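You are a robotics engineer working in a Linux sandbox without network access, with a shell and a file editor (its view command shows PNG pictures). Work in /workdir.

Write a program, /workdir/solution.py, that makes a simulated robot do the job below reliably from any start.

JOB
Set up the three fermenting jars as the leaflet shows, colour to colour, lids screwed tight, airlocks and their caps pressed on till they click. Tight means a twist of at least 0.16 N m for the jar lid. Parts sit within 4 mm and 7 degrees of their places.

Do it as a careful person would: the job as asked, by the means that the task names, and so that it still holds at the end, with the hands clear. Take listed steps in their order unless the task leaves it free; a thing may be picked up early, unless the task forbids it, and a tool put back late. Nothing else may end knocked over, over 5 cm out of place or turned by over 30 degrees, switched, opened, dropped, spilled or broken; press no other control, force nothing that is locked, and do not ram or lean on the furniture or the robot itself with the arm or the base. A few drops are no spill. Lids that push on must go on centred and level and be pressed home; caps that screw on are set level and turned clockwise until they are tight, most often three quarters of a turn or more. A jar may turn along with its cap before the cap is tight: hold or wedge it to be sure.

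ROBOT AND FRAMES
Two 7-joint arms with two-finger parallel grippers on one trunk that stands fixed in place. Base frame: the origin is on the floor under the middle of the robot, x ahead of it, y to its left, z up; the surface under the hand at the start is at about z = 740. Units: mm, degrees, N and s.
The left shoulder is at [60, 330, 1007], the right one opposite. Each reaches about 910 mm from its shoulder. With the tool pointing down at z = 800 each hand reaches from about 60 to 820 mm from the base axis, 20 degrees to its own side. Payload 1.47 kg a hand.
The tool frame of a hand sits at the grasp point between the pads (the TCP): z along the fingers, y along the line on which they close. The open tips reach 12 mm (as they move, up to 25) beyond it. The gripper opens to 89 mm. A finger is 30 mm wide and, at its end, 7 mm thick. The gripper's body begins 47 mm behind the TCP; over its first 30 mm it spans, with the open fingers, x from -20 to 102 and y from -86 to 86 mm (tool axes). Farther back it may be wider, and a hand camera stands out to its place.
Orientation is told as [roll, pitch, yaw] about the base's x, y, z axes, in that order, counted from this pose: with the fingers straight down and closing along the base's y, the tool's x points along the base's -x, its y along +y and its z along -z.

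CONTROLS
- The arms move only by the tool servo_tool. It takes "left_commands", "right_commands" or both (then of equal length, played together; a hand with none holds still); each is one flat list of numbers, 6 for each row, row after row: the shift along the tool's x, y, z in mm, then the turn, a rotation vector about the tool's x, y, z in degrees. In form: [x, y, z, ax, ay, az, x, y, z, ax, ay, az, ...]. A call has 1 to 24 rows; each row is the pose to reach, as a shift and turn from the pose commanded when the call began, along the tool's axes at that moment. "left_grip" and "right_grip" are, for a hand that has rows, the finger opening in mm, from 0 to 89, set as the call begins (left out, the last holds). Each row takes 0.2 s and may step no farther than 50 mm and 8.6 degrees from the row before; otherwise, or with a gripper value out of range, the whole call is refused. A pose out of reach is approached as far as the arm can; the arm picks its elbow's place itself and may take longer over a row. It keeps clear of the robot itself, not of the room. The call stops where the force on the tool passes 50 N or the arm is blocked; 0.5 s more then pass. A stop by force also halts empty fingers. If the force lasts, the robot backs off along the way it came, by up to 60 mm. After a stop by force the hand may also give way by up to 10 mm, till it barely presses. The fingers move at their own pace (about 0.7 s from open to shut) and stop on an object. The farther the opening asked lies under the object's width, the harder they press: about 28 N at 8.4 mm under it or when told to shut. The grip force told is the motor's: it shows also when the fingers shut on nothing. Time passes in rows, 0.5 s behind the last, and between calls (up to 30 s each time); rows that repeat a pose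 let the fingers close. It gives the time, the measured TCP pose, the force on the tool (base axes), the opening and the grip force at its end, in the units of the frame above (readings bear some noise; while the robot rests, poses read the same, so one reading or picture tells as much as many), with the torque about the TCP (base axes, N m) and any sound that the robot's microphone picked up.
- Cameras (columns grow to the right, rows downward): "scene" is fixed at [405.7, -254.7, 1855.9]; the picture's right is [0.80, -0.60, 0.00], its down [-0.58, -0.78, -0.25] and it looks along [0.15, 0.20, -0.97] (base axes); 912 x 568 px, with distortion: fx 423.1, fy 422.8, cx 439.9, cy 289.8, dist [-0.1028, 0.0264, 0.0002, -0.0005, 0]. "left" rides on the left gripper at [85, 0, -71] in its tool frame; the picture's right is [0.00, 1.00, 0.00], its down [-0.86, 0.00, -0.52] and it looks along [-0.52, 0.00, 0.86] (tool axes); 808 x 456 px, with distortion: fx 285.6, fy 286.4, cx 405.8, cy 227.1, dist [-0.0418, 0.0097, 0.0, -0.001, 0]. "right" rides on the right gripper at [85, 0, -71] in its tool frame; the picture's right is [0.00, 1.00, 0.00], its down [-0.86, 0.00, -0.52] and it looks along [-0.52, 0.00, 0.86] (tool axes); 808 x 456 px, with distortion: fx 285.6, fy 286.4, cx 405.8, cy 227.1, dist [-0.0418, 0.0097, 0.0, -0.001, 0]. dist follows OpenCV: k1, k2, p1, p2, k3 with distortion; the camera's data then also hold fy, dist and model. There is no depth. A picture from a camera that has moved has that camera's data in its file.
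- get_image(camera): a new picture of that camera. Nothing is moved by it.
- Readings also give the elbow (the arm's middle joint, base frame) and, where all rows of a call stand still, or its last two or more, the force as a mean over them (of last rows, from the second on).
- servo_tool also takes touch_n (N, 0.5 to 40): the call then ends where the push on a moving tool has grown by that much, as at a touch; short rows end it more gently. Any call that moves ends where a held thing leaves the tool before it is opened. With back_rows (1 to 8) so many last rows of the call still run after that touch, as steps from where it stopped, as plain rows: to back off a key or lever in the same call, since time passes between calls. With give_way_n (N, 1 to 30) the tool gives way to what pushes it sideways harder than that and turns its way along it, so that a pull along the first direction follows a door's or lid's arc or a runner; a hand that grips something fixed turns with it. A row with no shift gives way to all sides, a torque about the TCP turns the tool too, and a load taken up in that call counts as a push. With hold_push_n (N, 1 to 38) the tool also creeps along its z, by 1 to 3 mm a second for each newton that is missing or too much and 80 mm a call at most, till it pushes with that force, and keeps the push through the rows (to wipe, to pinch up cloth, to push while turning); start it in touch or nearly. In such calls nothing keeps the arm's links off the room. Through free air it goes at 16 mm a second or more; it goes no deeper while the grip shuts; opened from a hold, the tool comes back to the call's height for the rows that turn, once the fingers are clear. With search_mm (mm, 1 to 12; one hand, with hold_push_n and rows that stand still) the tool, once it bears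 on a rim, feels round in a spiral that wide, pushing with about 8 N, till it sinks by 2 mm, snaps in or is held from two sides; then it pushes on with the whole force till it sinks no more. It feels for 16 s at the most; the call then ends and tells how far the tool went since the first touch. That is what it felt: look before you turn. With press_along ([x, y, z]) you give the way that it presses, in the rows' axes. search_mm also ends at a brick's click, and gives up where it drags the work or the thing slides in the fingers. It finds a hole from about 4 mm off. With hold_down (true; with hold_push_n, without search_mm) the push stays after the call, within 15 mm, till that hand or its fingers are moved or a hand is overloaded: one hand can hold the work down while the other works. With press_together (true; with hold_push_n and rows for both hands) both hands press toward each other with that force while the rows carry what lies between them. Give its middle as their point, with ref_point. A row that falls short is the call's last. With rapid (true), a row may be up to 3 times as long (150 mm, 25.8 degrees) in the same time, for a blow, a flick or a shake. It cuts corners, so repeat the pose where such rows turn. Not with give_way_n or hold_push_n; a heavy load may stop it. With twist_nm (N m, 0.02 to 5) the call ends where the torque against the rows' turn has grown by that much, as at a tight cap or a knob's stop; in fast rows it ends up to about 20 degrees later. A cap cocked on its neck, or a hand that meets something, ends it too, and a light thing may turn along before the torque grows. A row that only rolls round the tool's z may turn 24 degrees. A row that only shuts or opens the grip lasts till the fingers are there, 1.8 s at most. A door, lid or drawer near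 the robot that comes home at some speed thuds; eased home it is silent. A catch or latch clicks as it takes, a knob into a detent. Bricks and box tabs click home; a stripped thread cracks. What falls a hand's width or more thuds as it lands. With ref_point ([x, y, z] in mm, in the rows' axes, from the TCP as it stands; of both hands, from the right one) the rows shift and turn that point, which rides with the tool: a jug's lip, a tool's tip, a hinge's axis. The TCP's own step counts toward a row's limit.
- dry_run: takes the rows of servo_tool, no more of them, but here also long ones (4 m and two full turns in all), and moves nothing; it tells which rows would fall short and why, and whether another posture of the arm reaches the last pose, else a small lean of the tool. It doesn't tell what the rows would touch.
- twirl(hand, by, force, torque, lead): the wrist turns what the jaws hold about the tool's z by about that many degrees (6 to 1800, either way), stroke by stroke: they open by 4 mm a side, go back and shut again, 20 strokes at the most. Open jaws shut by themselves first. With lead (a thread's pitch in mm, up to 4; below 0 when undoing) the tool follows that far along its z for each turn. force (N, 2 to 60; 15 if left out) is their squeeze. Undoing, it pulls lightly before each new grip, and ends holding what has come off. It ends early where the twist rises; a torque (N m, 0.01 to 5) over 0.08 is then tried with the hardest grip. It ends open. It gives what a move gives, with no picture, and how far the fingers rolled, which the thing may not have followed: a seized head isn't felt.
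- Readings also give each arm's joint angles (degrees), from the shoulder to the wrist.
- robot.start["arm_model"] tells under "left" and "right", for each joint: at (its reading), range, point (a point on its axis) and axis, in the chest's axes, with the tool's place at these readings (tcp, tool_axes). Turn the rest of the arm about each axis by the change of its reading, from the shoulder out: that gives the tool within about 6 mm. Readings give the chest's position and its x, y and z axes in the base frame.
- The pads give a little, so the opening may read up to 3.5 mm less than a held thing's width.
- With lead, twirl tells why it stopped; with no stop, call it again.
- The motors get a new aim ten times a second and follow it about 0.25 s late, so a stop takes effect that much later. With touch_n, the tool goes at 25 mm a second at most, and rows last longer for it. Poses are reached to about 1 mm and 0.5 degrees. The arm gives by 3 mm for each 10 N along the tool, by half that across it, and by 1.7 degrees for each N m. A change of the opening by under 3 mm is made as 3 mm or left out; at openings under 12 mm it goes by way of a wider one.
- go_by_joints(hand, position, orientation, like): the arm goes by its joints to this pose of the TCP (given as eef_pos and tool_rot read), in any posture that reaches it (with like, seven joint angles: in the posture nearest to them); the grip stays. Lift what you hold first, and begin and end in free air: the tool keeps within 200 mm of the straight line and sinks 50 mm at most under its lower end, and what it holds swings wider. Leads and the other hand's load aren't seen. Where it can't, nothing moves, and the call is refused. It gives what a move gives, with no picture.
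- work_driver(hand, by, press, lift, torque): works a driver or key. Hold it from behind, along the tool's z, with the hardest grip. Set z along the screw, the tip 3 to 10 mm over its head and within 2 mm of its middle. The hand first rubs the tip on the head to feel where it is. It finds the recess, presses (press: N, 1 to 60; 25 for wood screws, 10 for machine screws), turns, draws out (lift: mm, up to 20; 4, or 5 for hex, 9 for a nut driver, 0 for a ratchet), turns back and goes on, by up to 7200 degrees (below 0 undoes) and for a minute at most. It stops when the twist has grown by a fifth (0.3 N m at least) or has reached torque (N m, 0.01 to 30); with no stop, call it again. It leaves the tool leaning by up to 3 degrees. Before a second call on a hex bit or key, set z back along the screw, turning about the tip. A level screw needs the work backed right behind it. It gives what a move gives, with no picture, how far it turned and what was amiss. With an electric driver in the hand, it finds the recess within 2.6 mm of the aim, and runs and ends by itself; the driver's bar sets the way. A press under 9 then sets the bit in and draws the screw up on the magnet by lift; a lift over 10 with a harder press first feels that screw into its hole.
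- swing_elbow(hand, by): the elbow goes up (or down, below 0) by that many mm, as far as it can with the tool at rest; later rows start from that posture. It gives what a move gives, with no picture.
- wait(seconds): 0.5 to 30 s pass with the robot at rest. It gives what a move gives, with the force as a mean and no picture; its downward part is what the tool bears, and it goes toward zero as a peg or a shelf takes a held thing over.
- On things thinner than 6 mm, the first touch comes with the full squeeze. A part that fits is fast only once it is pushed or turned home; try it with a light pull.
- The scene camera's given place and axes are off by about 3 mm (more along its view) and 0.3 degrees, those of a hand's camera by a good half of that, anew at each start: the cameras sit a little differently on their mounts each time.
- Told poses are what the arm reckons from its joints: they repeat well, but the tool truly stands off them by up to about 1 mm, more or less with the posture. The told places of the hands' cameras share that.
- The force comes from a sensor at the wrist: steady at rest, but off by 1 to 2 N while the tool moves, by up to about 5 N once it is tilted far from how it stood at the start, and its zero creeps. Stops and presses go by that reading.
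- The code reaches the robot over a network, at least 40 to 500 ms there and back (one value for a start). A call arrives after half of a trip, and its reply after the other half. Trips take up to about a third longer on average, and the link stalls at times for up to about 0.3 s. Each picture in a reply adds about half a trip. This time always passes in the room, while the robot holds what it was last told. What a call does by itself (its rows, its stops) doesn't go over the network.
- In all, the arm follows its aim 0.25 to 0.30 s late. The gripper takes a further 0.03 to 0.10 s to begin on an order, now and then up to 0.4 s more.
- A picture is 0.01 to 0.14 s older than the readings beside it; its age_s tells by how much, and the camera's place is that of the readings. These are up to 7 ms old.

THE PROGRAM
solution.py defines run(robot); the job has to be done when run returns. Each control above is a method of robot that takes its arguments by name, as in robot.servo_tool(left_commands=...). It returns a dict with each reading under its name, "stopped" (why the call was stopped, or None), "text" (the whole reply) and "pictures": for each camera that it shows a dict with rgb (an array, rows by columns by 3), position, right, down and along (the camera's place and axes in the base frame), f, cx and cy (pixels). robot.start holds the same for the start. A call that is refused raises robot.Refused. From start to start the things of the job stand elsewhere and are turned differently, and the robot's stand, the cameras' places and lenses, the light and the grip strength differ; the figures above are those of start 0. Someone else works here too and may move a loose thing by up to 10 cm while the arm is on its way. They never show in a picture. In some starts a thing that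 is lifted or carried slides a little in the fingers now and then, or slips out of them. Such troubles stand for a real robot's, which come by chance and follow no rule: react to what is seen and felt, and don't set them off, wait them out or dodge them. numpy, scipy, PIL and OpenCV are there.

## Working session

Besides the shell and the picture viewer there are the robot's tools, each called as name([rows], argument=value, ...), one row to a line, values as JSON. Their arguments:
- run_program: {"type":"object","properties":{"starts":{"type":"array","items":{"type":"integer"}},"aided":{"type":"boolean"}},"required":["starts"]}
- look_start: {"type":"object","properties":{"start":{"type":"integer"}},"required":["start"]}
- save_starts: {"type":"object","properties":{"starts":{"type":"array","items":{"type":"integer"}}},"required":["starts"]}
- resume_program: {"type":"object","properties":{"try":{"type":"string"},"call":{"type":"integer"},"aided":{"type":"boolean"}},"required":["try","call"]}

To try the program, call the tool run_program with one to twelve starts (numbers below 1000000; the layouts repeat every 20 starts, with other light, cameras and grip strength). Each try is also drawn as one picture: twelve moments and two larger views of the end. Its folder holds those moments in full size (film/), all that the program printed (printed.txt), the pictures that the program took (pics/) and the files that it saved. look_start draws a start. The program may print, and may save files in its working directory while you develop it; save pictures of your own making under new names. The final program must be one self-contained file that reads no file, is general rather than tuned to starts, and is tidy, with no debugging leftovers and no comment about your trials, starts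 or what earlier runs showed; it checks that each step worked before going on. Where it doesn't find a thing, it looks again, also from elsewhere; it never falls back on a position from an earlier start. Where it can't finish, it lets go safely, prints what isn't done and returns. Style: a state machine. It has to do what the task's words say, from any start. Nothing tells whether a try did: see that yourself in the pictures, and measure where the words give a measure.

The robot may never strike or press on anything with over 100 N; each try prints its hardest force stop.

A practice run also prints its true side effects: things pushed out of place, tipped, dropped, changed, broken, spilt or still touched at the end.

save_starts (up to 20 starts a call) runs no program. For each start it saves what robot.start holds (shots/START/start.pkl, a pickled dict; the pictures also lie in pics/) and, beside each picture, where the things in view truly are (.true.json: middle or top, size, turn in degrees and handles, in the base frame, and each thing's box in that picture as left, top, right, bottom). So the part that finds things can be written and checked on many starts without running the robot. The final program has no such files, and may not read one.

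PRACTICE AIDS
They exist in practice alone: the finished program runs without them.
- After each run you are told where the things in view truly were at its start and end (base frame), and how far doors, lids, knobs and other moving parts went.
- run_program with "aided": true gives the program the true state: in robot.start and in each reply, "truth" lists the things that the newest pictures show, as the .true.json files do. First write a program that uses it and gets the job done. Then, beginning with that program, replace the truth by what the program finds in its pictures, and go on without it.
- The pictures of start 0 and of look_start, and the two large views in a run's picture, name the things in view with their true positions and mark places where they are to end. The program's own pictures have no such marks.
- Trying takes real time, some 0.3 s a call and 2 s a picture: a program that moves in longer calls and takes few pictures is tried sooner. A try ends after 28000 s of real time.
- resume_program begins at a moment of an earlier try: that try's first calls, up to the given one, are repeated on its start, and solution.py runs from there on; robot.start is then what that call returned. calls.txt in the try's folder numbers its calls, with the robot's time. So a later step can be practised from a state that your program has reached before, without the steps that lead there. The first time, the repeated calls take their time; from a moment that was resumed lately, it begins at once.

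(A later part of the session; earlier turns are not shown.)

```bash
cd /workdir; ls; wc -l src/*; cat build.sh; cat src/a_base.py src/b_shapes.py
```

```text
__pycache__
build.sh
dev
dump.py
pics
runs
shots
solution.py
src
start0
  113 src/a_base.py
  223 src/b_shapes.py
  360 src/c_vision.py
  162 src/d_world.py
  315 src/e_arm.py
  175 src/f_plan.py
  329 src/g_job.py
 1677 total
#!/bin/bash
# build.sh [dev [skip steps]]
cd /workdir
cat src/[a-g]_*.py > solution.py
if [ "$1" = dev ]; then echo -e "\n\nSKIP_STEPS = [$2]" >> solution.py; cat dev/footer.py >> solution.py; fi
python3 -m py_compile solution.py && python3 -m pyflakes solution.py 2>/dev/null; wc -l solution.py
"""Sets up three fermenting jars as the leaflet shows.

The job is a state machine (class Job). It surveys the table with the hand cameras, calibrates
them on what it has found, and works through the leaflet: jars, weights, lids, airlock cups,
bells, caps, slate and tamper. Each part is looked at, picked, checked in the hand, fitted and
checked in its place. Parts that no single grip can take to their place are first set down nearer.

Units are mm, degrees and N. Poses are 4 x 4 matrices in the base frame.
"""
import itertools
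from collections import Counter, namedtuple
from contextlib import suppress
from dataclasses import dataclass
from functools import cache, cached_property

import cv2
import numpy as np
from scipy.spatial.transform import Rotation

TABLE = 740.0
UP = np.array([0.0, 0.0, 1.0])
TOOL_DOWN = np.diag([-1.0, 1.0, -1.0])


class Trouble(Exception):
    """A step did not go as planned."""


# ---------------------------------------------------------------- geometry

def turn(vector):
    return Rotation.from_rotvec(np.asarray(vector, float), degrees=True).as_matrix()


def turn_vector(matrix):
    return Rotation.from_matrix(matrix).as_rotvec(degrees=True)


def orthogonal(matrix):
    left, _, right = np.linalg.svd(matrix)
    return left @ right


def pose(place=(0, 0, 0), axes=None):
    result = np.eye(4)
    result[:3, 3] = place
    if axes is not None:
        result[:3, :3] = axes
    return result


def upright(place, yaw=0.0):
    return pose(place, turn(UP * yaw))


def inverse(frame):
    return pose(-frame[:3, :3].T @ frame[:3, 3], frame[:3, :3].T)


def apply(frame, points):
    return np.asarray(points, float) @ frame[:3, :3].T + frame[:3, 3]


def shifted(frame, by):
    return pose(frame[:3, 3] + by, frame[:3, :3])


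def nudged(frame, step):
    """The frame after a shift and a turn (six numbers) along its own axes."""
    return frame @ pose(step[:3], turn(step[3:]))


def step_between(start, end):
    change = inverse(start) @ end
    return np.r_[change[:3, 3], turn_vector(change[:3, :3])]


def norm(vectors):
    return np.linalg.norm(vectors, axis=-1)


def unit(vectors):
    return vectors / np.maximum(norm(vectors), 1e-9)[..., None]


def wrap(angle, period=360.0):
    return (angle + period / 2) % period - period / 2


def heading(vector):
    return np.degrees(np.arctan2(vector[..., 1], vector[..., 0]))


def towards(angle):
    return np.array([np.cos(np.radians(angle)), np.sin(np.radians(angle)), 0.0])


def angle_between(first, second):
    return np.degrees(np.arccos(np.clip(np.sum(unit(first) * unit(second), -1), -1, 1)))


def swing(start, end):
    """The smallest turn that takes one direction to another, as a rotation vector."""
    return unit(np.cross(start, end)) * angle_between(start, end)


def tool_axes(yaw, lean=(0, 0, 0)):
    return turn(lean) @ turn(UP * yaw) @ TOOL_DOWN


def yaw_and_lean(axes):
    lean = swing(-UP, axes[:, 2])
    return heading(-(turn(-lean) @ axes)[:, 0]), lean


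# ---------------------------------------------------------------- shapes

# A solid is a rectangle (core: its half sizes) widened by a radius that varies with the height.
Solid = namedtuple("Solid", "profile core centre glass")


def turned(*profile, glass=False):
    return Solid(np.array(profile, float), np.zeros(2), np.zeros(2), glass)


def block(size, low, high, corner=0.5, centre=(0, 0), glass=False):
    return Solid(np.array([(corner, low), (corner, high)], float), np.array(size) / 2 - corner,
                 np.array(centre, float), glass)


def circle(radius, height, centre=(0, 0)):
    return Solid(np.array([(radius, height)], float), np.zeros(2), np.array(centre, float), False)


def oblong(size, height, centre=(0, 0)):
    return Solid(np.array([(0.5, height)]), np.array(size) / 2 - 0.5, np.array(centre, float), False)


def dots(radius, height, count=6):
    return [radius * towards(angle) + UP * height for angle in np.arange(count) * 360 / count]


def rims(solid, spacing):
    """Points and tangents along the level edges of a solid."""
    for radius, height in solid.profile:
        middle = np.r_[solid.centre, height]
        core = np.r_[solid.core, 0]
        count = 4 * int(np.clip(round(1.6 * radius / spacing), 1 if core.any() else 3, 10))
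        for angle in (np.arange(count if radius > 2 else 0) + 0.5) * 360 / count:
            out = towards(angle)
            yield middle + np.sign(out) * core + radius * out, np.cross(UP, out)
        for angle in (0, 90, 180, 270):
            out, along = towards(angle), towards(angle + 90)
            half = abs(along @ core)
            count = int(2 * half / spacing + 0.5)
            for share in (np.arange(count) + 0.5) / max(count, 1) * 2 - 1:
                yield middle + out * (abs(out @ core) + radius) + along * half * share, along


def flanks(solid, eye, spacing):
    """Points and tangents along the sides of a solid's silhouette, as seen from the eye."""
    corners = list(itertools.product((-1, 1), repeat=2)) if solid.core.any() else [(0, 0)]
    for (low_radius, low), (high_radius, high) in zip(solid.profile, solid.profile[1:]):
        count = int((high - low) / spacing + 0.5)
        shares = (np.arange(count)[:, None] + 0.5) / max(count, 1)
        for corner in corners if count else ():
            middle = np.r_[solid.centre + solid.core * corner, 0]
            radius = low_radius + (high_radius - low_radius) * (eye[2] - low) / (high - low)
            distance = norm((eye - middle)[:2])
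            for side in (-1, 1) if abs(radius) < distance else ():
                out = towards(heading(eye - middle) + side * np.degrees(np.arccos(radius / distance)))
                if np.all(out[:2] * corner >= 0):
                    start = middle + low_radius * out + UP * low
                    line = middle + high_radius * out + UP * high - start
                    yield start + shares * line, np.tile(unit(line), (count, 1))


class Shape:
    """Solids, further edges on them (marks), coloured spots and the ways they rest on a table.

    The period is the smallest turn about its z after which it looks the same, 0 if it is round.
    """

    def __init__(self, solids, spots, marks=(), rests=(np.eye(4),), period=0, spacing=4.0):
        self.solids, self.rests, self.period, self.spacing = solids, rests, period, spacing
        self.spots = [(colour, np.array(points, float)) for colour, points in spots]
        edges = [edge for solid in (*solids, *marks) for edge in rims(solid, spacing)]
        self.points, self.tangents = np.array(edges).transpose(1, 0, 2)
        self.middle = (self.points.min(0) + self.points.max(0)) / 2
        self.size = norm(self.points - self.middle).max()

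    def edges(self, eye):
        sides = [side for solid in self.solids for side in flanks(solid, eye, self.spacing)]
        return [np.concatenate(parts) for parts in zip((self.points, self.tangents), *sides)]

    def hides(self, points):
        hidden = np.zeros(points.shape[:-1], bool)
        height = points[..., 2]
        for solid in self.solids:
            if not solid.glass:
                radii, heights = solid.profile.T
                out = (np.abs(points[..., :2] - solid.centre) - solid.core).clip(0)
                hidden |= ((norm(out) < np.interp(height, heights, radii) - 0.3)
                           & (height > heights[0] + 0.1) & (height < heights[-1] - 0.1))
        return hidden

    def distance(self, points):
        """How far points lie outside the shape; below zero within it."""
        distance = np.inf
        for solid in self.solids:
            radii, heights = solid.profile.T
            out = norm((np.abs(points[..., :2] - solid.centre) - solid.core).clip(0)) - radii.max()
            over = np.maximum(heights[0] - points[..., 2], points[..., 2] - heights[-1])
            own = np.hypot(out.clip(0), over.clip(0)) + np.minimum(np.maximum(out, over), 0)
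            distance = np.minimum(distance, own)
        return distance


def lying(height, back=0.0, tilt=90.0):
    return pose((-back, 0, height), turn((0, tilt, 0)))


COLOURS = ("green", "purple", "orange")
FILLINGS = {"green": "cabbage", "purple": "beetroot", "orange": "carrot"}
POCKETS = {"green": -76.0, "purple": 0.0, "orange": 76.0}
SLOT, HOLE = -138.0, 136.3

STAND = Shape(
    [block((334, 88.3), 0, 29.5, centre=(0, -4.9))],
    [(colour, [(POCKETS[colour] + x, -40, 30) for x in (-16, 0, 16)])
     for colour in ("purple", "green", "orange")]
    + [("brown", [(x, y, 30) for x in (-160, -114, 114, 160) for y in (-35, 28)])],
    [*(oblong((58.4, 58.4), 29.5, (x, 0)) for x in POCKETS.values()),
     *(oblong((48, 10), 29.8, (x, -40)) for x in POCKETS.values()),
     oblong((42, 22.2), 29.5, (SLOT, 0)), circle(16.7, 29.5, (HOLE, 0))],
    period=360, spacing=8)
RACK = Shape(
    [block((194.5, 43.2), 0, 15.5)], [("shade", [(x, 0, 14) for x in (-70, 0, 70)])],
    [circle(5.2, 15.5, (x, 0)) for x in (-70, 0, 70)], period=180, spacing=7)
LEAFLET = Shape(
    [block((420, 2), 0, 300)],
    [("paper", [(x, 0, z) for x in np.linspace(-195, 195, 7) for z in np.linspace(15, 285, 5)])],
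    rests=[pose((0, 0, 2), turn((-30, 0, 0)))], period=360, spacing=12)
WEIGHT = Shape(
    [turned((18, 1.5), (18, 9)), turned((6.9, 9), (6.9, 23.7))],
    [("stone", dots(12, 10) + [(0, 0, 24)])], spacing=3)
BELL = Shape([turned((9.4, 0), (9.4, 30.3))], [("white", dots(5, 31))], spacing=3)
SLATE = Shape(
    [block((39.3, 19.4), 0, 21.8), block((45.6, 5.7), 22.3, 59.6)],
    [("black", [(x, 0, z) for x in (-15, 0, 15) for z in (30, 54)])], period=180)
TAMPER = Shape(
    [turned((14.8, 0), (14.8, 35.5), (9, 46)), turned((9, 46), (9, 97.7)),
     turned((9, 97.7), (12, 104), (12, 110.3), (8, 117))],
    [("walnut", [(0, 0, z) for z in (10, 30, 55, 80, 105)])], spacing=5)


def jar_shape(colour):
    return Shape(
        [block((50, 50), 6, 46, 4.3), block((55.4, 55.4), 0, 60, 9, glass=True),
         turned((23, 60), (23, 76), glass=True)],
        [(FILLINGS[colour], list(itertools.product((-18, 18), (-18, 18), (14, 28, 42))))], period=90, spacing=5)


def lid_shape(colour):
    return Shape([turned((26, 0), (26, 14.8)), turned((9, 14.8), (9, 22.5))],
                 [(colour, dots(19, 14.5, 8)), ("black", [(0, 0, 20)])], [circle(4.8, 22.5)])


def cup_shape(colour):
    return Shape(
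        [turned((4.2, 0), (4.2, 10)), turned((6.8, 10), (6.8, 21.8)),
         turned((6.8, 21.8), (16.8, 26.7), (16.8, 71.8))],
        [(colour, [(0, 0, z) for z in (4, 10, 16, 22, 46)] + dots(11, 27, 4) + dots(11, 68, 4))],
        [circle(16.8, 64)],
        rests=[lying(17, 36)], spacing=3)


def cap_shape(colour):
    return Shape([turned((19.7, 0), (19.7, 11.5))], [(colour, dots(14, 12) + [(0, 0, 12)])], spacing=3)


class Thing:
    def __init__(self, name, shape):
        self.name, self.shape = name, shape
        self.pose, self.score = None, 0.0

    @property
    def middle(self):
        return apply(self.pose, self.shape.middle)

    def distance(self, points):
        return self.shape.distance(apply(inverse(self.pose), points))


# ---------------------------------------------------------------- the hand

CAMERA_MOUNT = pose((85, 0, -70.5), turn((0, -31.1, 0)) @ turn((0, 0, 90)))


def fingertip(opening):
    """How far the fingers reach beyond the TCP."""
    return np.sqrt(55 ** 2 - (opening - 17) ** 2 / 4) - 29.8


def prism(across, corners):
    """The corners (2 x 2 x 2 x 3) of a piece with four given corners in the tool's y and z."""
    return np.array([[(x, *corner) for corner in corners] for x in across], float).reshape(2, 2, 2, 3)


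def box(across, along, deep):
    return prism(across, list(itertools.product(along, deep)))


def finger_pieces(opening):
    half, tip = opening / 2, fingertip(opening)
    elbow = (57 + opening / 3, -28 - opening * 0.42)
    pieces = [box((-15, 15), (half, half + 7), (tip - 13, tip)),
              box((-15, 15), (half, half + 13), (tip - 37, tip - 13)),
              box((-12, 12), (half + 2, half + 20), (tip - 58, tip - 37)),
              prism((-10, 10), [(half + 6, tip - 50), (half + 20, tip - 38), (15, -80), elbow])]
    return pieces + [piece * (1, -1, 1) for piece in pieces]


BODY_PIECES = [box((-22, 33), (-38, 38), (-65, -45)), box((-38, 38), (-56, 56), (-150, -65)),
               box((-57, -30), (-18, 18), (-115, -78)), box((33, 116), (-18, 18), (-100, -58))]


def skin(piece, spacing):
    """Points all over the surface of a piece."""
    shares = [np.linspace(0, 1, 2 + int(norm(np.diff(piece, axis=axis)).max() / spacing))
              for axis in range(3)]
    weights = [np.stack([1 - share, share], 1) for share in shares]
    lattice = np.einsum("ia,jb,kc,abcd->ijkd", *weights, piece)
    outer = np.ones(lattice.shape[:3], bool)
    outer[1:-1, 1:-1, 1:-1] = False
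    return lattice[outer]
```

```bash
cd /workdir; cat src/c_vision.py src/d_world.py
```

```text
# ---------------------------------------------------------------- pictures

# Colours relative to the table's: a stretch in log(red / green) and log(blue / green), how far
# a colour may lie from it, and the range of its log brightness.
PALETTE = {
    "table": ((-0.02, -0.04), (0.0, 0.04), 0.04, (-0.4, 0.3)),
    "green": ((-0.68, -0.33), (-0.38, -0.05), 0.12, (-1.6, 0.3)),
    "purple": ((0.32, 0.85), (0.12, 0.60), 0.11, (-1.6, 0.3)),
    "orange": ((0.50, -0.62), (0.24, -0.22), 0.09, (-0.9, 0.4)),
    "cabbage": ((-0.23, -0.22), (-0.15, 0.00), 0.05, (-0.7, 0.5)),
    "beetroot": ((0.15, 0.22), (0.90, 0.60), 0.13, (-1.8, -0.25)),
    "carrot": ((0.15, -0.12), (0.42, -0.60), 0.10, (-0.9, 0.3)),
    "brown": ((0.11, -0.04), (0.20, -0.18), 0.05, (-0.8, 0.1)),
    "walnut": ((0.26, -0.03), (0.40, -0.22), 0.08, (-1.6, -0.5)),
    "stone": ((-0.06, 0.11), (-0.10, 0.18), 0.035, (-0.5, 0.5)),
    "white": ((-0.11, 0.23), (-0.15, 0.29), 0.04, (0.05, 1.0)),
    "paper": ((-0.08, 0.17), (-0.15, 0.28), 0.05, (-0.7, 0.8)),
    "black": ((-0.12, 0.25), (0.00, 0.05), 0.18, (-4.0, -0.6)),
    "shade": ((0.00, 0.00), (0.25, -0.25), 0.20, (-4.0, -0.6)),
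}
SIGHT_STEPS = np.cumsum(np.linspace(1.2, 12, 26))
ON_TABLE = np.array([8, 8, 0.01, 0.01, 0.01, 15])
FREE = np.array([4, 4, 4, 5, 5, 10])
MOUNT_SLACK = np.array([1.5, 1.5, 3.0, 0.2, 0.2, 0.2])


def sample(image, pixels):
    """The image at pixels (rows x columns x 2), interpolated."""
    return cv2.remap(image, pixels.astype(np.float32), None, cv2.INTER_LINEAR)


class Camera:
    """What has been learnt about a camera: how it sits on its mount, and the table's colour."""

    def __init__(self):
        self.error = np.zeros(6)
        self.table_colours = []


class Shot:
    """A picture from a hand's camera."""

    def __init__(self, picture, camera, opening):
        self.camera, self.picture = camera, picture
        axes = np.transpose([picture[name] for name in ("right", "down", "along")])
        self.told = pose(picture["position"], orthogonal(axes))
        self.rgb = cv2.GaussianBlur(picture["rgb"].astype(np.float32), (0, 0), 0.7)
        self.tones = self.rgb @ np.float32([[0.3, 0.8, 0.4], [0.5, -0.8, 0.4], [0.2, 0, -0.8]])
        self.recalibrate()
        self.clear = self.mask_hand(opening)
        self.note_table()
        self.likeness = {}

    def recalibrate(self):
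        self.pose = nudged(self.told, self.camera.error)
        self.place = self.pose[:3, 3]

    def through_lens(self, local):
        picture = self.picture
        k1, k2, p1, p2, k3 = picture["dist"]
        depth = np.maximum(local[..., 2], 0.35 * norm(local) + 1e-6)
        x, y = local[..., 0] / depth, local[..., 1] / depth
        square = x * x + y * y
        scale = 1 + square * (k1 + square * (k2 + square * k3))
        return np.stack(
            [picture["cx"] + picture["f"] * (x * scale + 2 * p1 * x * y + p2 * (square + 2 * x * x)),
             picture["cy"] + picture["fy"] * (y * scale + p1 * (square + 2 * y * y) + 2 * p2 * x * y)],
            -1)

    def project(self, points):
        return self.through_lens((points - self.place) @ self.pose[:3, :3])

    def slopes(self, points):
        """How the pixels of points move with them (points x 2 x 3)."""
        moved = self.project(points[:, None] + 0.1 * np.eye(3)) - self.project(points)[:, None]
        return 10 * moved.transpose(0, 2, 1)

    def mask_hand(self, opening):
        mask = np.zeros(self.rgb.shape[:2], np.uint8)
        mask[3:-24, 3:-3] = 1
        for piece in finger_pieces(opening):
            pixels = self.through_lens(apply(inverse(CAMERA_MOUNT), skin(piece, 30)))
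            cv2.fillConvexPoly(mask, cv2.convexHull(pixels.round().astype(np.int32)), 0)
        return cv2.erode(mask, np.ones((7, 7), np.uint8)).astype(bool)

    def without(self, things):
        """The pixels that show neither the hand nor one of the things."""
        mask = self.clear.astype(np.uint8)
        for thing in things:
            pixels = self.project(apply(thing.pose, thing.shape.points))
            cv2.fillConvexPoly(mask, cv2.convexHull(pixels.round().astype(np.int32)), 0)
        return mask

    def at(self, image, pixels):
        """The image at the nearest pixels; those outside count as its border."""
        columns = pixels[..., 0].round().clip(0, image.shape[1] - 1).astype(int)
        rows = pixels[..., 1].round().clip(0, image.shape[0] - 1).astype(int)
        return image[rows, columns]

    def note_table(self):
        pixels = self.project(table_grid((300, 800), (-450, 450), 10).reshape(-1, 3))
        colours = self.at(self.rgb, pixels[self.at(self.clear, pixels)])
        if len(colours) > 600:
            self.camera.table_colours.append(np.median(colours, 0))

    @cached_property
    def shades(self):
        """Each pixel's colour and brightness, relative to the table around it."""
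        logs = np.log((self.rgb + 6) / np.float32(np.median(self.camera.table_colours, 0) + 6))
        red, blue, bright = logs[..., 0] - logs[..., 1], logs[..., 2] - logs[..., 1], logs.mean(2)
        table = ((np.hypot(red, blue) < 0.08) & self.clear).astype(np.float32)[::4, ::4]
        around = (cv2.GaussianBlur(bright[::4, ::4] * table, (0, 0), 10)
                  / (cv2.GaussianBlur(table, (0, 0), 10) + 0.01))
        return red, blue, bright - cv2.resize(around, bright.shape[::-1])

    def colour(self, name):
        """How much each pixel looks like a colour of the palette, from 0 to 1."""
        if name not in self.likeness:
            start, end, width, (dark, light) = PALETTE[name]
            red, blue, bright = self.shades
            red, blue, line = red - start[0], blue - start[1], np.float32(end) - np.float32(start)
            share = ((red * line[0] + blue * line[1]) / (line @ line)).clip(0, 1)
            off = ((red - share * line[0]) ** 2 + (blue - share * line[1]) ** 2) / width ** 2
            off += ((bright - bright.clip(dark, light)) / 0.15) ** 2
            self.likeness[name] = (np.exp(-off / 2) * self.clear).astype(np.float32)
        return self.likeness[name]

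    @cached_property
    def grain(self):
        """The direction of the edges near each pixel as a doubled angle, by their strength."""
        sharp = self.tones - cv2.GaussianBlur(self.tones, (0, 0), 3)
        across, down = (cv2.Sobel(sharp, cv2.CV_32F, *order) / 8 for order in ((1, 0), (0, 1)))
        xx, yy, xy = (across * across).sum(2), (down * down).sum(2), (across * down).sum(2)
        xx, yy, xy = (cv2.GaussianBlur(part, (0, 0), 1.0) for part in (xx, yy, xy))
        grain = np.stack([xx - yy, 2 * xy], 2) / (xx + yy + 4)[..., None]
        return cv2.GaussianBlur(grain, (0, 0), 0.8) * self.clear[..., None]

    def find_edges(self, pixels, normals, reach):
        """How far along each normal the nearest clear edge lies (pixels), and its strength."""
        steps = np.arange(-2 * reach - 3, 2 * reach + 3.5) / 2
        tones = sample(self.tones, pixels[:, None] + normals[:, None] * steps[:, None])
        change, steps = norm(tones[:, 2:] - tones[:, :-2]), steps[2:-2]
        before, middle, after = change[:, :-2], change[:, 1:-1], change[:, 2:]
        strength = np.where((middle >= before) & (middle >= after), middle ** 2 / (middle ** 2 + 25), 0)
        best = np.argmax(strength * middle ** 0.5 * np.exp(-(steps / reach) ** 2), 1)
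        chosen = np.arange(len(pixels)), best
        fine = (after - before) / np.maximum(4 * middle - 2 * (before + after), 1e-6)
        return steps[best] + 0.5 * fine[chosen].clip(-0.5, 0.5), strength[chosen]


def table_grid(xs, ys, spacing, height=TABLE):
    return np.stack(np.meshgrid(np.arange(*xs, spacing), np.arange(*ys, spacing), [height],
                                indexing="ij"), -1)[:, :, 0].astype(float)


# ---------------------------------------------------------------- matching shapes to pictures

Outline = namedtuple("Outline", "points pixels normals share")


def in_sight(shot, points, others):
    """Which points neither the hand nor one of the other things hides."""
    seen = shot.at(shot.clear, shot.project(points))
    rays = unit(shot.place - points)
    for other in others:
        offsets = other.middle - points
        along = np.sum(offsets * rays, 1)
        near = seen & (norm(offsets - along.clip(0)[:, None] * rays) < other.shape.size)
        if near.any():
            spread = along[near, None] + np.linspace(-1, 1, 24) * other.shape.size
            steps = np.hstack([np.tile(SIGHT_STEPS[:8], (near.sum(), 1)), spread.clip(2)])
            probes = points[near, None] + rays[near, None] * steps[..., None]
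            seen[near] = ~other.shape.hides(apply(inverse(other.pose), probes)).any(1)
    return seen


def outline(shot, shape, frame, others=()):
    """The edges that a shape shows in a picture, and what share of them isn't hidden."""
    eye = apply(inverse(frame), shot.place)
    points, tangents = shape.edges(eye)
    facing = ~shape.hides(points[:, None] + unit(eye - points)[:, None] * SIGHT_STEPS[:, None]).any(1)
    points, tangents = apply(frame, points[facing]), tangents[facing] @ frame[:3, :3].T
    seen = in_sight(shot, points, others)
    points, tangents = points[seen], tangents[seen]
    pixels = shot.project(points)
    along = unit(shot.project(points + 0.2 * tangents) - pixels)
    return Outline(points, pixels, along[:, ::-1] * (1, -1), seen.mean())


def worth(shot, shape, frame, others=()):
    """How good a look a picture gives of a shape: whole and near is best."""
    middle = apply(frame, shape.middle)
    points = apply(frame, shape.points[::max(1, len(shape.points) // 24)])
    return in_sight(shot, points, others).mean() ** 2 / max(norm(middle - shot.place), 200) ** 2


def best_shots(shots, shape, frame, others, count):
    values = np.array([worth(shot, shape, frame, others) for shot in shots])
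    return [shots[i] for i in np.argsort(-values)[:count] if values[i] > 0.2 * values.max()]


def scores(shots, shape, frame, others, shifts=np.zeros((1, 3))):
    """How well edges and colours match, from 0 to 1, for a shape shifted in a number of ways."""
    edges, colours, count, spots = 0.0, 0.0, 20.0, 1.0
    for shot in shots:
        line = outline(shot, shape, frame, others)
        pixels = line.pixels + np.einsum("pij,sj->spi", shot.slopes(line.points), shifts)
        x, y = line.normals.T
        edges += np.einsum("spi,pi->s", shot.at(shot.grain, pixels), np.c_[x * x - y * y, 2 * x * y])
        count += len(x)
        for colour, points in shape.spots:
            points = apply(frame, points)
            points = points[in_sight(shot, points, others)]
            colours += shot.at(shot.colour(colour), shot.project(points + shifts[:, None])).sum(1)
            spots += len(points)
    return np.maximum(edges / count, 0) * np.sqrt(colours / spots + 0.02)


def adjust(looks, others, cameras=(), axes=np.eye(3), reaches=(5, 3, 2, 1.5, 1.5)):
    """Moves things, and the given cameras on their mounts, till the edges fit the pictures.

    A look is a thing, its shots and how far it may shift and turn along the given axes.
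    """
    slack = np.concatenate([look[2] for look in looks] + [MOUNT_SLACK] * len(cameras))
    total = np.concatenate([np.zeros(6 * len(looks))] + [camera.error for camera in cameras])
    for reach in reaches:
        normal, pull = np.diag(1 / slack ** 2), -total / slack ** 2
        for index, (thing, shots, _) in enumerate(looks):
            for shot in shots:
                line = outline(shot, thing.shape, thing.pose, [o for o in others if o is not thing])
                if len(line.points) < 6:
                    continue
                offsets, strength = shot.find_edges(line.pixels, line.normals, reach)
                weights = strength / (1 + (2.5 * offsets / reach) ** 2) / (0.5 * reach) ** 2
                slopes = np.einsum("pi,pij->pj", line.normals, shot.slopes(line.points))
                rows = leverage(line.points, slopes, thing.middle, axes)
                columns = 6 * index + np.arange(6)
                if shot.camera in cameras:
                    rows = np.c_[rows, -leverage(line.points, slopes, shot.place, shot.pose[:3, :3])]
                    columns = np.r_[columns, 6 * (len(looks) + cameras.index(shot.camera)) + np.arange(6)]
                normal[np.ix_(columns, columns)] += (rows.T * weights) @ rows
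                pull[columns] += rows.T @ (weights * offsets)
        steps = np.linalg.solve(normal, pull)
        total += steps
        for (thing, _, _), step in zip(looks, steps.reshape(-1, 6)):
            about = pose(thing.middle, axes)
            thing.pose = nudged(about, step) @ inverse(about) @ thing.pose
        for camera, error in zip(cameras, total[6 * len(looks):].reshape(-1, 6)):
            camera.error = error.copy()
        for shot in {shot for look in looks for shot in look[1]}:
            shot.recalibrate()


def leverage(points, slopes, centre, axes):
    return np.c_[slopes @ axes, np.radians(np.cross(points - centre, slopes)) @ axes]


def resting_turns(shape, rest, step):
    """The yaws at which a resting shape looks different, so that its ends move by a step."""
    period = shape.period if abs(rest[2, 2]) > 0.99 else 360
    count = max(1, int(np.radians(period) * shape.size / step))
    return np.arange(count) * period / count


class Chart:
    """What the shots show of an area of the table, where no known thing is in the way."""

    CELL = 4

    def __init__(self, shots, area, known):
        self.shots, self.open = shots, [shot.without(known) for shot in shots]
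        self.grid = table_grid(*area, self.CELL)
        self.sights, self.shares = {}, {}

    def sight(self, level):
        """For each shot the pixels of the grid at a height, and how much each of them counts."""
        if level not in self.sights:
            points = (self.grid + UP * level).astype(np.float32)
            self.sights[level] = []
            for shot, mask in zip(self.shots, self.open):
                pixels = shot.project(points).astype(np.float32)
                near = sample(mask, pixels) * (350 / norm(points - shot.place).clip(300)) ** 3
                self.sights[level].append((shot, pixels, near.astype(np.float32)))
        return self.sights[level]

    def share(self, colour, height):
        """How much of a colour shows at each place of the grid, at some height over the table."""
        level = 14 * round(height / 14)
        if (colour, level) not in self.shares:
            sights = self.sight(level)
            total = sum(near * sample(shot.colour(colour), pixels) for shot, pixels, near in sights)
            share = total / (0.1 + sum(near for _, _, near in sights))
            self.shares[colour, level] = cv2.GaussianBlur(share, (0, 0), 0.7)
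        return self.shares[colour, level]

    def pattern(self, colour, points):
        """For each place of the grid, the share of a colour at points given relative to it."""
        total = 0.0
        for x, y, height in points:
            shift = np.float32([[1, 0, round(-y / self.CELL)], [0, 1, round(-x / self.CELL)]])
            total += cv2.warpAffine(self.share(colour, height), shift, self.grid.shape[1::-1],
                                    flags=cv2.INTER_NEAREST)
        return total / len(points)

    def seeds(self, shape, rest, count):
        """The places where the colours of a resting shape show best, with table around them."""
        outward = np.array(dots(1, 0, 12))
        extents = apply(rest, shape.points) @ outward.T
        around = (apply(rest, shape.points)[extents.argmax(0)] + 10 * outward) * (1, 1, 0)
        under = apply(rest, 0.8 * shape.points[::8] + 0.2 * shape.middle) * (1, 1, 0)
        peaks = 0.0
        for yaw in resting_turns(shape, rest, 10):
            frame = upright(0, yaw)
            shares = [self.pattern(colour, apply(frame @ rest, points)) + 0.02
                      for colour, points in shape.spots]
            footprint = (self.pattern("table", apply(frame, around))
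                         * (1 - self.pattern("table", apply(frame, under))))
            peaks = np.maximum(peaks, np.prod(shares, 0) ** (1 / len(shares)) * footprint)
        peaks[:6] = peaks[-6:] = peaks[:, :6] = peaks[:, -6:] = 0
        found, least = [], max(0.3 * peaks.max(), 0.015)
        while len(found) < count and peaks.max() > least:
            found.append(self.grid[np.unravel_index(peaks.argmax(), peaks.shape)])
            peaks[norm(self.grid - found[-1]) < 16] = 0
        return found

    def table_area(self):
        """The ranges in x and y over which the table shows."""
        table = self.share("table", 0) > 0.5
        return np.array([np.array(places[count > 0.25 * count.max()][[0, -1]]) for places, count in
                         ((self.grid[:, 0, 0], table.sum(1)), (self.grid[0, :, 1], table.sum(0)))])


def match(shots, shape, rest, place, others, radius=15.0, spacing=2.5):
    """The score and the pose of the best fit of a shape that rests near a place."""
    frames = [upright(place, yaw) @ rest for yaw in resting_turns(shape, rest, 2.5 * spacing)]
    shots = best_shots(shots, shape, frames[0], others, 3)
    if not shots:
        return 0.0, frames[0]
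    frames.sort(key=lambda frame: -colour_share(shots, shape, frame))
    shifts = table_grid((-radius, radius + 1), (-radius, radius + 1), spacing, 0).reshape(-1, 3)
    table = np.array([scores(shots, shape, frame, others, shifts) for frame in frames[:16]])
    turn_index, shift_index = np.unravel_index(table.argmax(), table.shape)
    trial = Thing("trial", shape)
    trial.pose = shifted(frames[turn_index], shifts[shift_index])
    adjust([(trial, shots, ON_TABLE)], others)
    return scores(shots, shape, trial.pose, others)[0], trial.pose


def colour_share(shots, shape, frame):
    return sum(shot.at(shot.colour(colour), shot.project(apply(frame, points))).sum(dtype=float)
               for shot in shots for colour, points in shape.spots)


def share_at(shots, colour, points):
    """How much of a colour the shots show at points, on average."""
    pixels = [(shot, shot.project(points)) for shot in shots]
    return (sum(shot.at(shot.colour(colour), at) for shot, at in pixels)
            / (0.5 + sum(shot.at(shot.clear, at).astype(int) for shot, at in pixels)))


# ---------------------------------------------------------------- what is where

FOUND = 0.2
MOVED_BY = 130.0
NEARLY_STILL = np.array([2, 2, 0.01, 0.01, 0.01, 1])
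IN_POCKET = np.array([1.5, 1.5, 0.7, 0.01, 0.01, 2])


def square(centre, reach):
    return np.array([(middle - reach, middle + reach) for middle in centre[:2]])


class World:
    """The things of the job, as far as they have been found."""

    def __init__(self):
        self.leaflet, self.rack = Thing("leaflet", LEAFLET), Thing("rack", RACK)
        self.stand = Thing("stand", STAND)
        self.jars = [Thing(FILLINGS[c] + " jar", jar_shape(c)) for c in COLOURS]
        self.weights = [Thing("weight", WEIGHT) for _ in COLOURS]
        self.lids = [Thing(c + " lid", lid_shape(c)) for c in COLOURS]
        self.cups = [Thing(c + " airlock", cup_shape(c)) for c in COLOURS]
        self.bells = [Thing("bell", BELL) for _ in COLOURS]
        self.caps = [Thing(c + " cap", cap_shape(c)) for c in COLOURS]
        self.slate, self.tamper = Thing("slate", SLATE), Thing("tamper", TAMPER)
        self.parts = [*self.jars, *self.weights, *self.lids, *self.cups, *self.bells, *self.caps,
                      self.slate, self.tamper]
        self.things = [self.leaflet, self.stand, self.rack, *self.parts]
        self.on_stand = []
        self.table = np.array([(150.0, 1150.0), (-900.0, 900.0)])

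    def known(self, *besides):
        return [thing for thing in self.things if thing.pose is not None and thing not in besides]

    def missing(self):
        return [thing for thing in (self.stand, *self.parts) if thing.pose is None]

    def seek_leaflet(self, shots):
        """Finds the leaning sheet as paper with bare table before its lower edge."""
        paper = apply(LEAFLET.rests[0], LEAFLET.spots[0][1])
        before = [(x, -15, 0) for x in np.linspace(-200, 200, 9)]
        area, yaws = self.table, np.arange(-130, -49, 20)
        for spacing in (30, 6):
            places = table_grid(*area, spacing).reshape(-1, 1, 3)
            shares = [share_at(shots, "paper", places + apply(upright(0, yaw), paper)).mean(1)
                      * share_at(shots, "table", places + apply(upright(0, yaw), before)).mean(1)
                      for yaw in yaws]
            best_yaw, best_place = np.unravel_index(np.argmax(shares), np.shape(shares))
            place, yaw = places[best_place, 0], yaws[best_yaw]
            area, yaws = square(place, 45), yaw + np.arange(-12, 13, 3)
        if np.max(shares) > 0.12:
            self.leaflet.pose = upright(place, yaw) @ LEAFLET.rests[0]
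            adjust([(self.leaflet, shots, ON_TABLE * 3)], [], reaches=(14, 10, 7, 5, 3, 2))

    def seek(self, things, shots, area=None, spare=3):
        """Gives those things that have no place the best free ones that the shots show."""
        things = [thing for thing in things if thing.pose is None]
        if not things:
            return
        area = self.table if area is None else area.clip(*self.table.T[..., None])
        others, offers = self.known(), []
        chart = Chart(shots, area, others)
        for shape, count in Counter(thing.shape for thing in things).items():
            for rest in shape.rests:
                for place in chart.seeds(shape, rest, count + spare):
                    offers.append((*match(shots, shape, rest, place, others), shape))
        for score, frame, shape in sorted(offers, key=lambda offer: -offer[0]):
            thing = next((t for t in things if t.shape is shape and t.pose is None), None)
            if thing and score > FOUND and self.is_free(shape, frame):
                thing.pose, thing.score = frame, score

    def seek_all(self, shots):
        if self.leaflet.pose is None:
            self.seek_leaflet(shots)
        self.seek([self.stand], shots)
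        for spare in (2, 5, 9):
            self.seek([self.rack, *self.parts], shots, spare=spare)

    def is_free(self, shape, frame):
        points = apply(frame, np.vstack([(shape.points + shape.middle) / 2, shape.middle]))
        return all(other.distance(points).min() > 0 for other in self.known())

    def calibrate(self, shots):
        """Fits the things near a camera and its place on its mount together."""
        looks = [(thing, [shot for shot in shots if norm(thing.middle - shot.place) < 420], ON_TABLE)
                 for thing in self.known(self.leaflet, *self.on_stand)]
        adjust(looks, self.known(), [shots[0].camera], reaches=(3, 3, 2, 2, 1.5, 1.5))
        for shot in shots:
            shot.recalibrate()

    def measure(self, thing, shots, slack=ON_TABLE, axes=np.eye(3)):
        """Fits a thing anew where it is thought to be. Tells whether it is there."""
        before, others = thing.pose, self.known(thing)
        adjust([(thing, shots, slack)], others, axes=axes)
        thing.score = scores(shots, thing.shape, thing.pose, others)[0]
        if thing.score < FOUND:
            thing.pose = before
        elif thing is self.stand:
            self.carry_along(before)
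        return thing.score >= FOUND

    def carry_along(self, before):
        """Moves the parts on the stand as the stand has moved from an earlier pose."""
        for part in self.on_stand:
            part.pose = self.stand.pose @ inverse(before) @ part.pose

    def follow(self, thing, shots):
        """Finds a loose thing where it was or where it has been moved. Tells whether it did."""
        if self.measure(thing, shots):
            return True
        before, area = thing.pose, square(thing.middle, MOVED_BY + thing.shape.size)
        riders = self.on_stand if thing is self.stand else []
        poses = [rider.pose for rider in riders]
        for unknown in (thing, *riders):
            unknown.pose = None
        self.seek([thing], shots, area)
        found = thing.pose is not None
        if not found:
            thing.pose = before
        for rider, frame in zip(riders, poses):
            rider.pose = thing.pose @ inverse(before) @ frame
        return found

    def locate(self, support, shots):
        """Measures the stand, and a part on it. Tells whether either is where it was."""
        found = self.measure(self.stand, shots, NEARLY_STILL)
        return (support is not self.stand and self.measure(support, shots, IN_POCKET)) or found

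    def refresh(self, shot, *besides):
        """Keeps track of the loose things that a picture shows well."""
        for thing in self.known(self.leaflet, *self.on_stand, *besides):
            if worth(shot, thing.shape, thing.pose, self.known(thing)) > 0.5 / 330 ** 2:
                self.follow(thing, [shot])

    def clearance(self, points, *besides):
        """How far each set of points stays from the things, up to 30 mm."""
        flat = points.reshape(-1, 3)
        distances = np.full(len(flat), 30.0)
        for thing in self.known(*besides):
            extent = apply(thing.pose, thing.shape.points)
            near = np.flatnonzero(flat[:, 2] < extent[:, 2].max() + 30)
            for axis in (0, 1):
                near = near[abs(flat[near, axis] - thing.middle[axis]) < thing.shape.size + 30]
            margin = 12 if thing is self.leaflet else 0
            distances[near] = np.minimum(distances[near], thing.distance(flat[near]) - margin)
        return distances.reshape(points.shape[:-1]).min(-1)

    def roof(self, points, *besides):
        """The height at which points pass over everything, even if it has been moved a little."""
        roof = np.full(len(points), TABLE + 30)
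        for thing in self.known(self.leaflet, *besides):
            top = apply(thing.pose, thing.shape.points)[:, 2].max()
            near = norm(points[:, :2] - thing.middle[:2]) < thing.shape.size + 80
            roof[near] = roof[near].clip(top + 14)
        if self.leaflet.pose is not None:
            ground = upright(self.leaflet.pose[:3, 3], heading(self.leaflet.pose[:3, 0]))
            x, y, _ = apply(inverse(ground), points).T
            slope = np.where(abs(x) < 245, TABLE + ((y + 25) * np.tan(np.radians(60))).clip(0, 290), 0)
            roof = np.maximum(roof, slope)
        return roof
```

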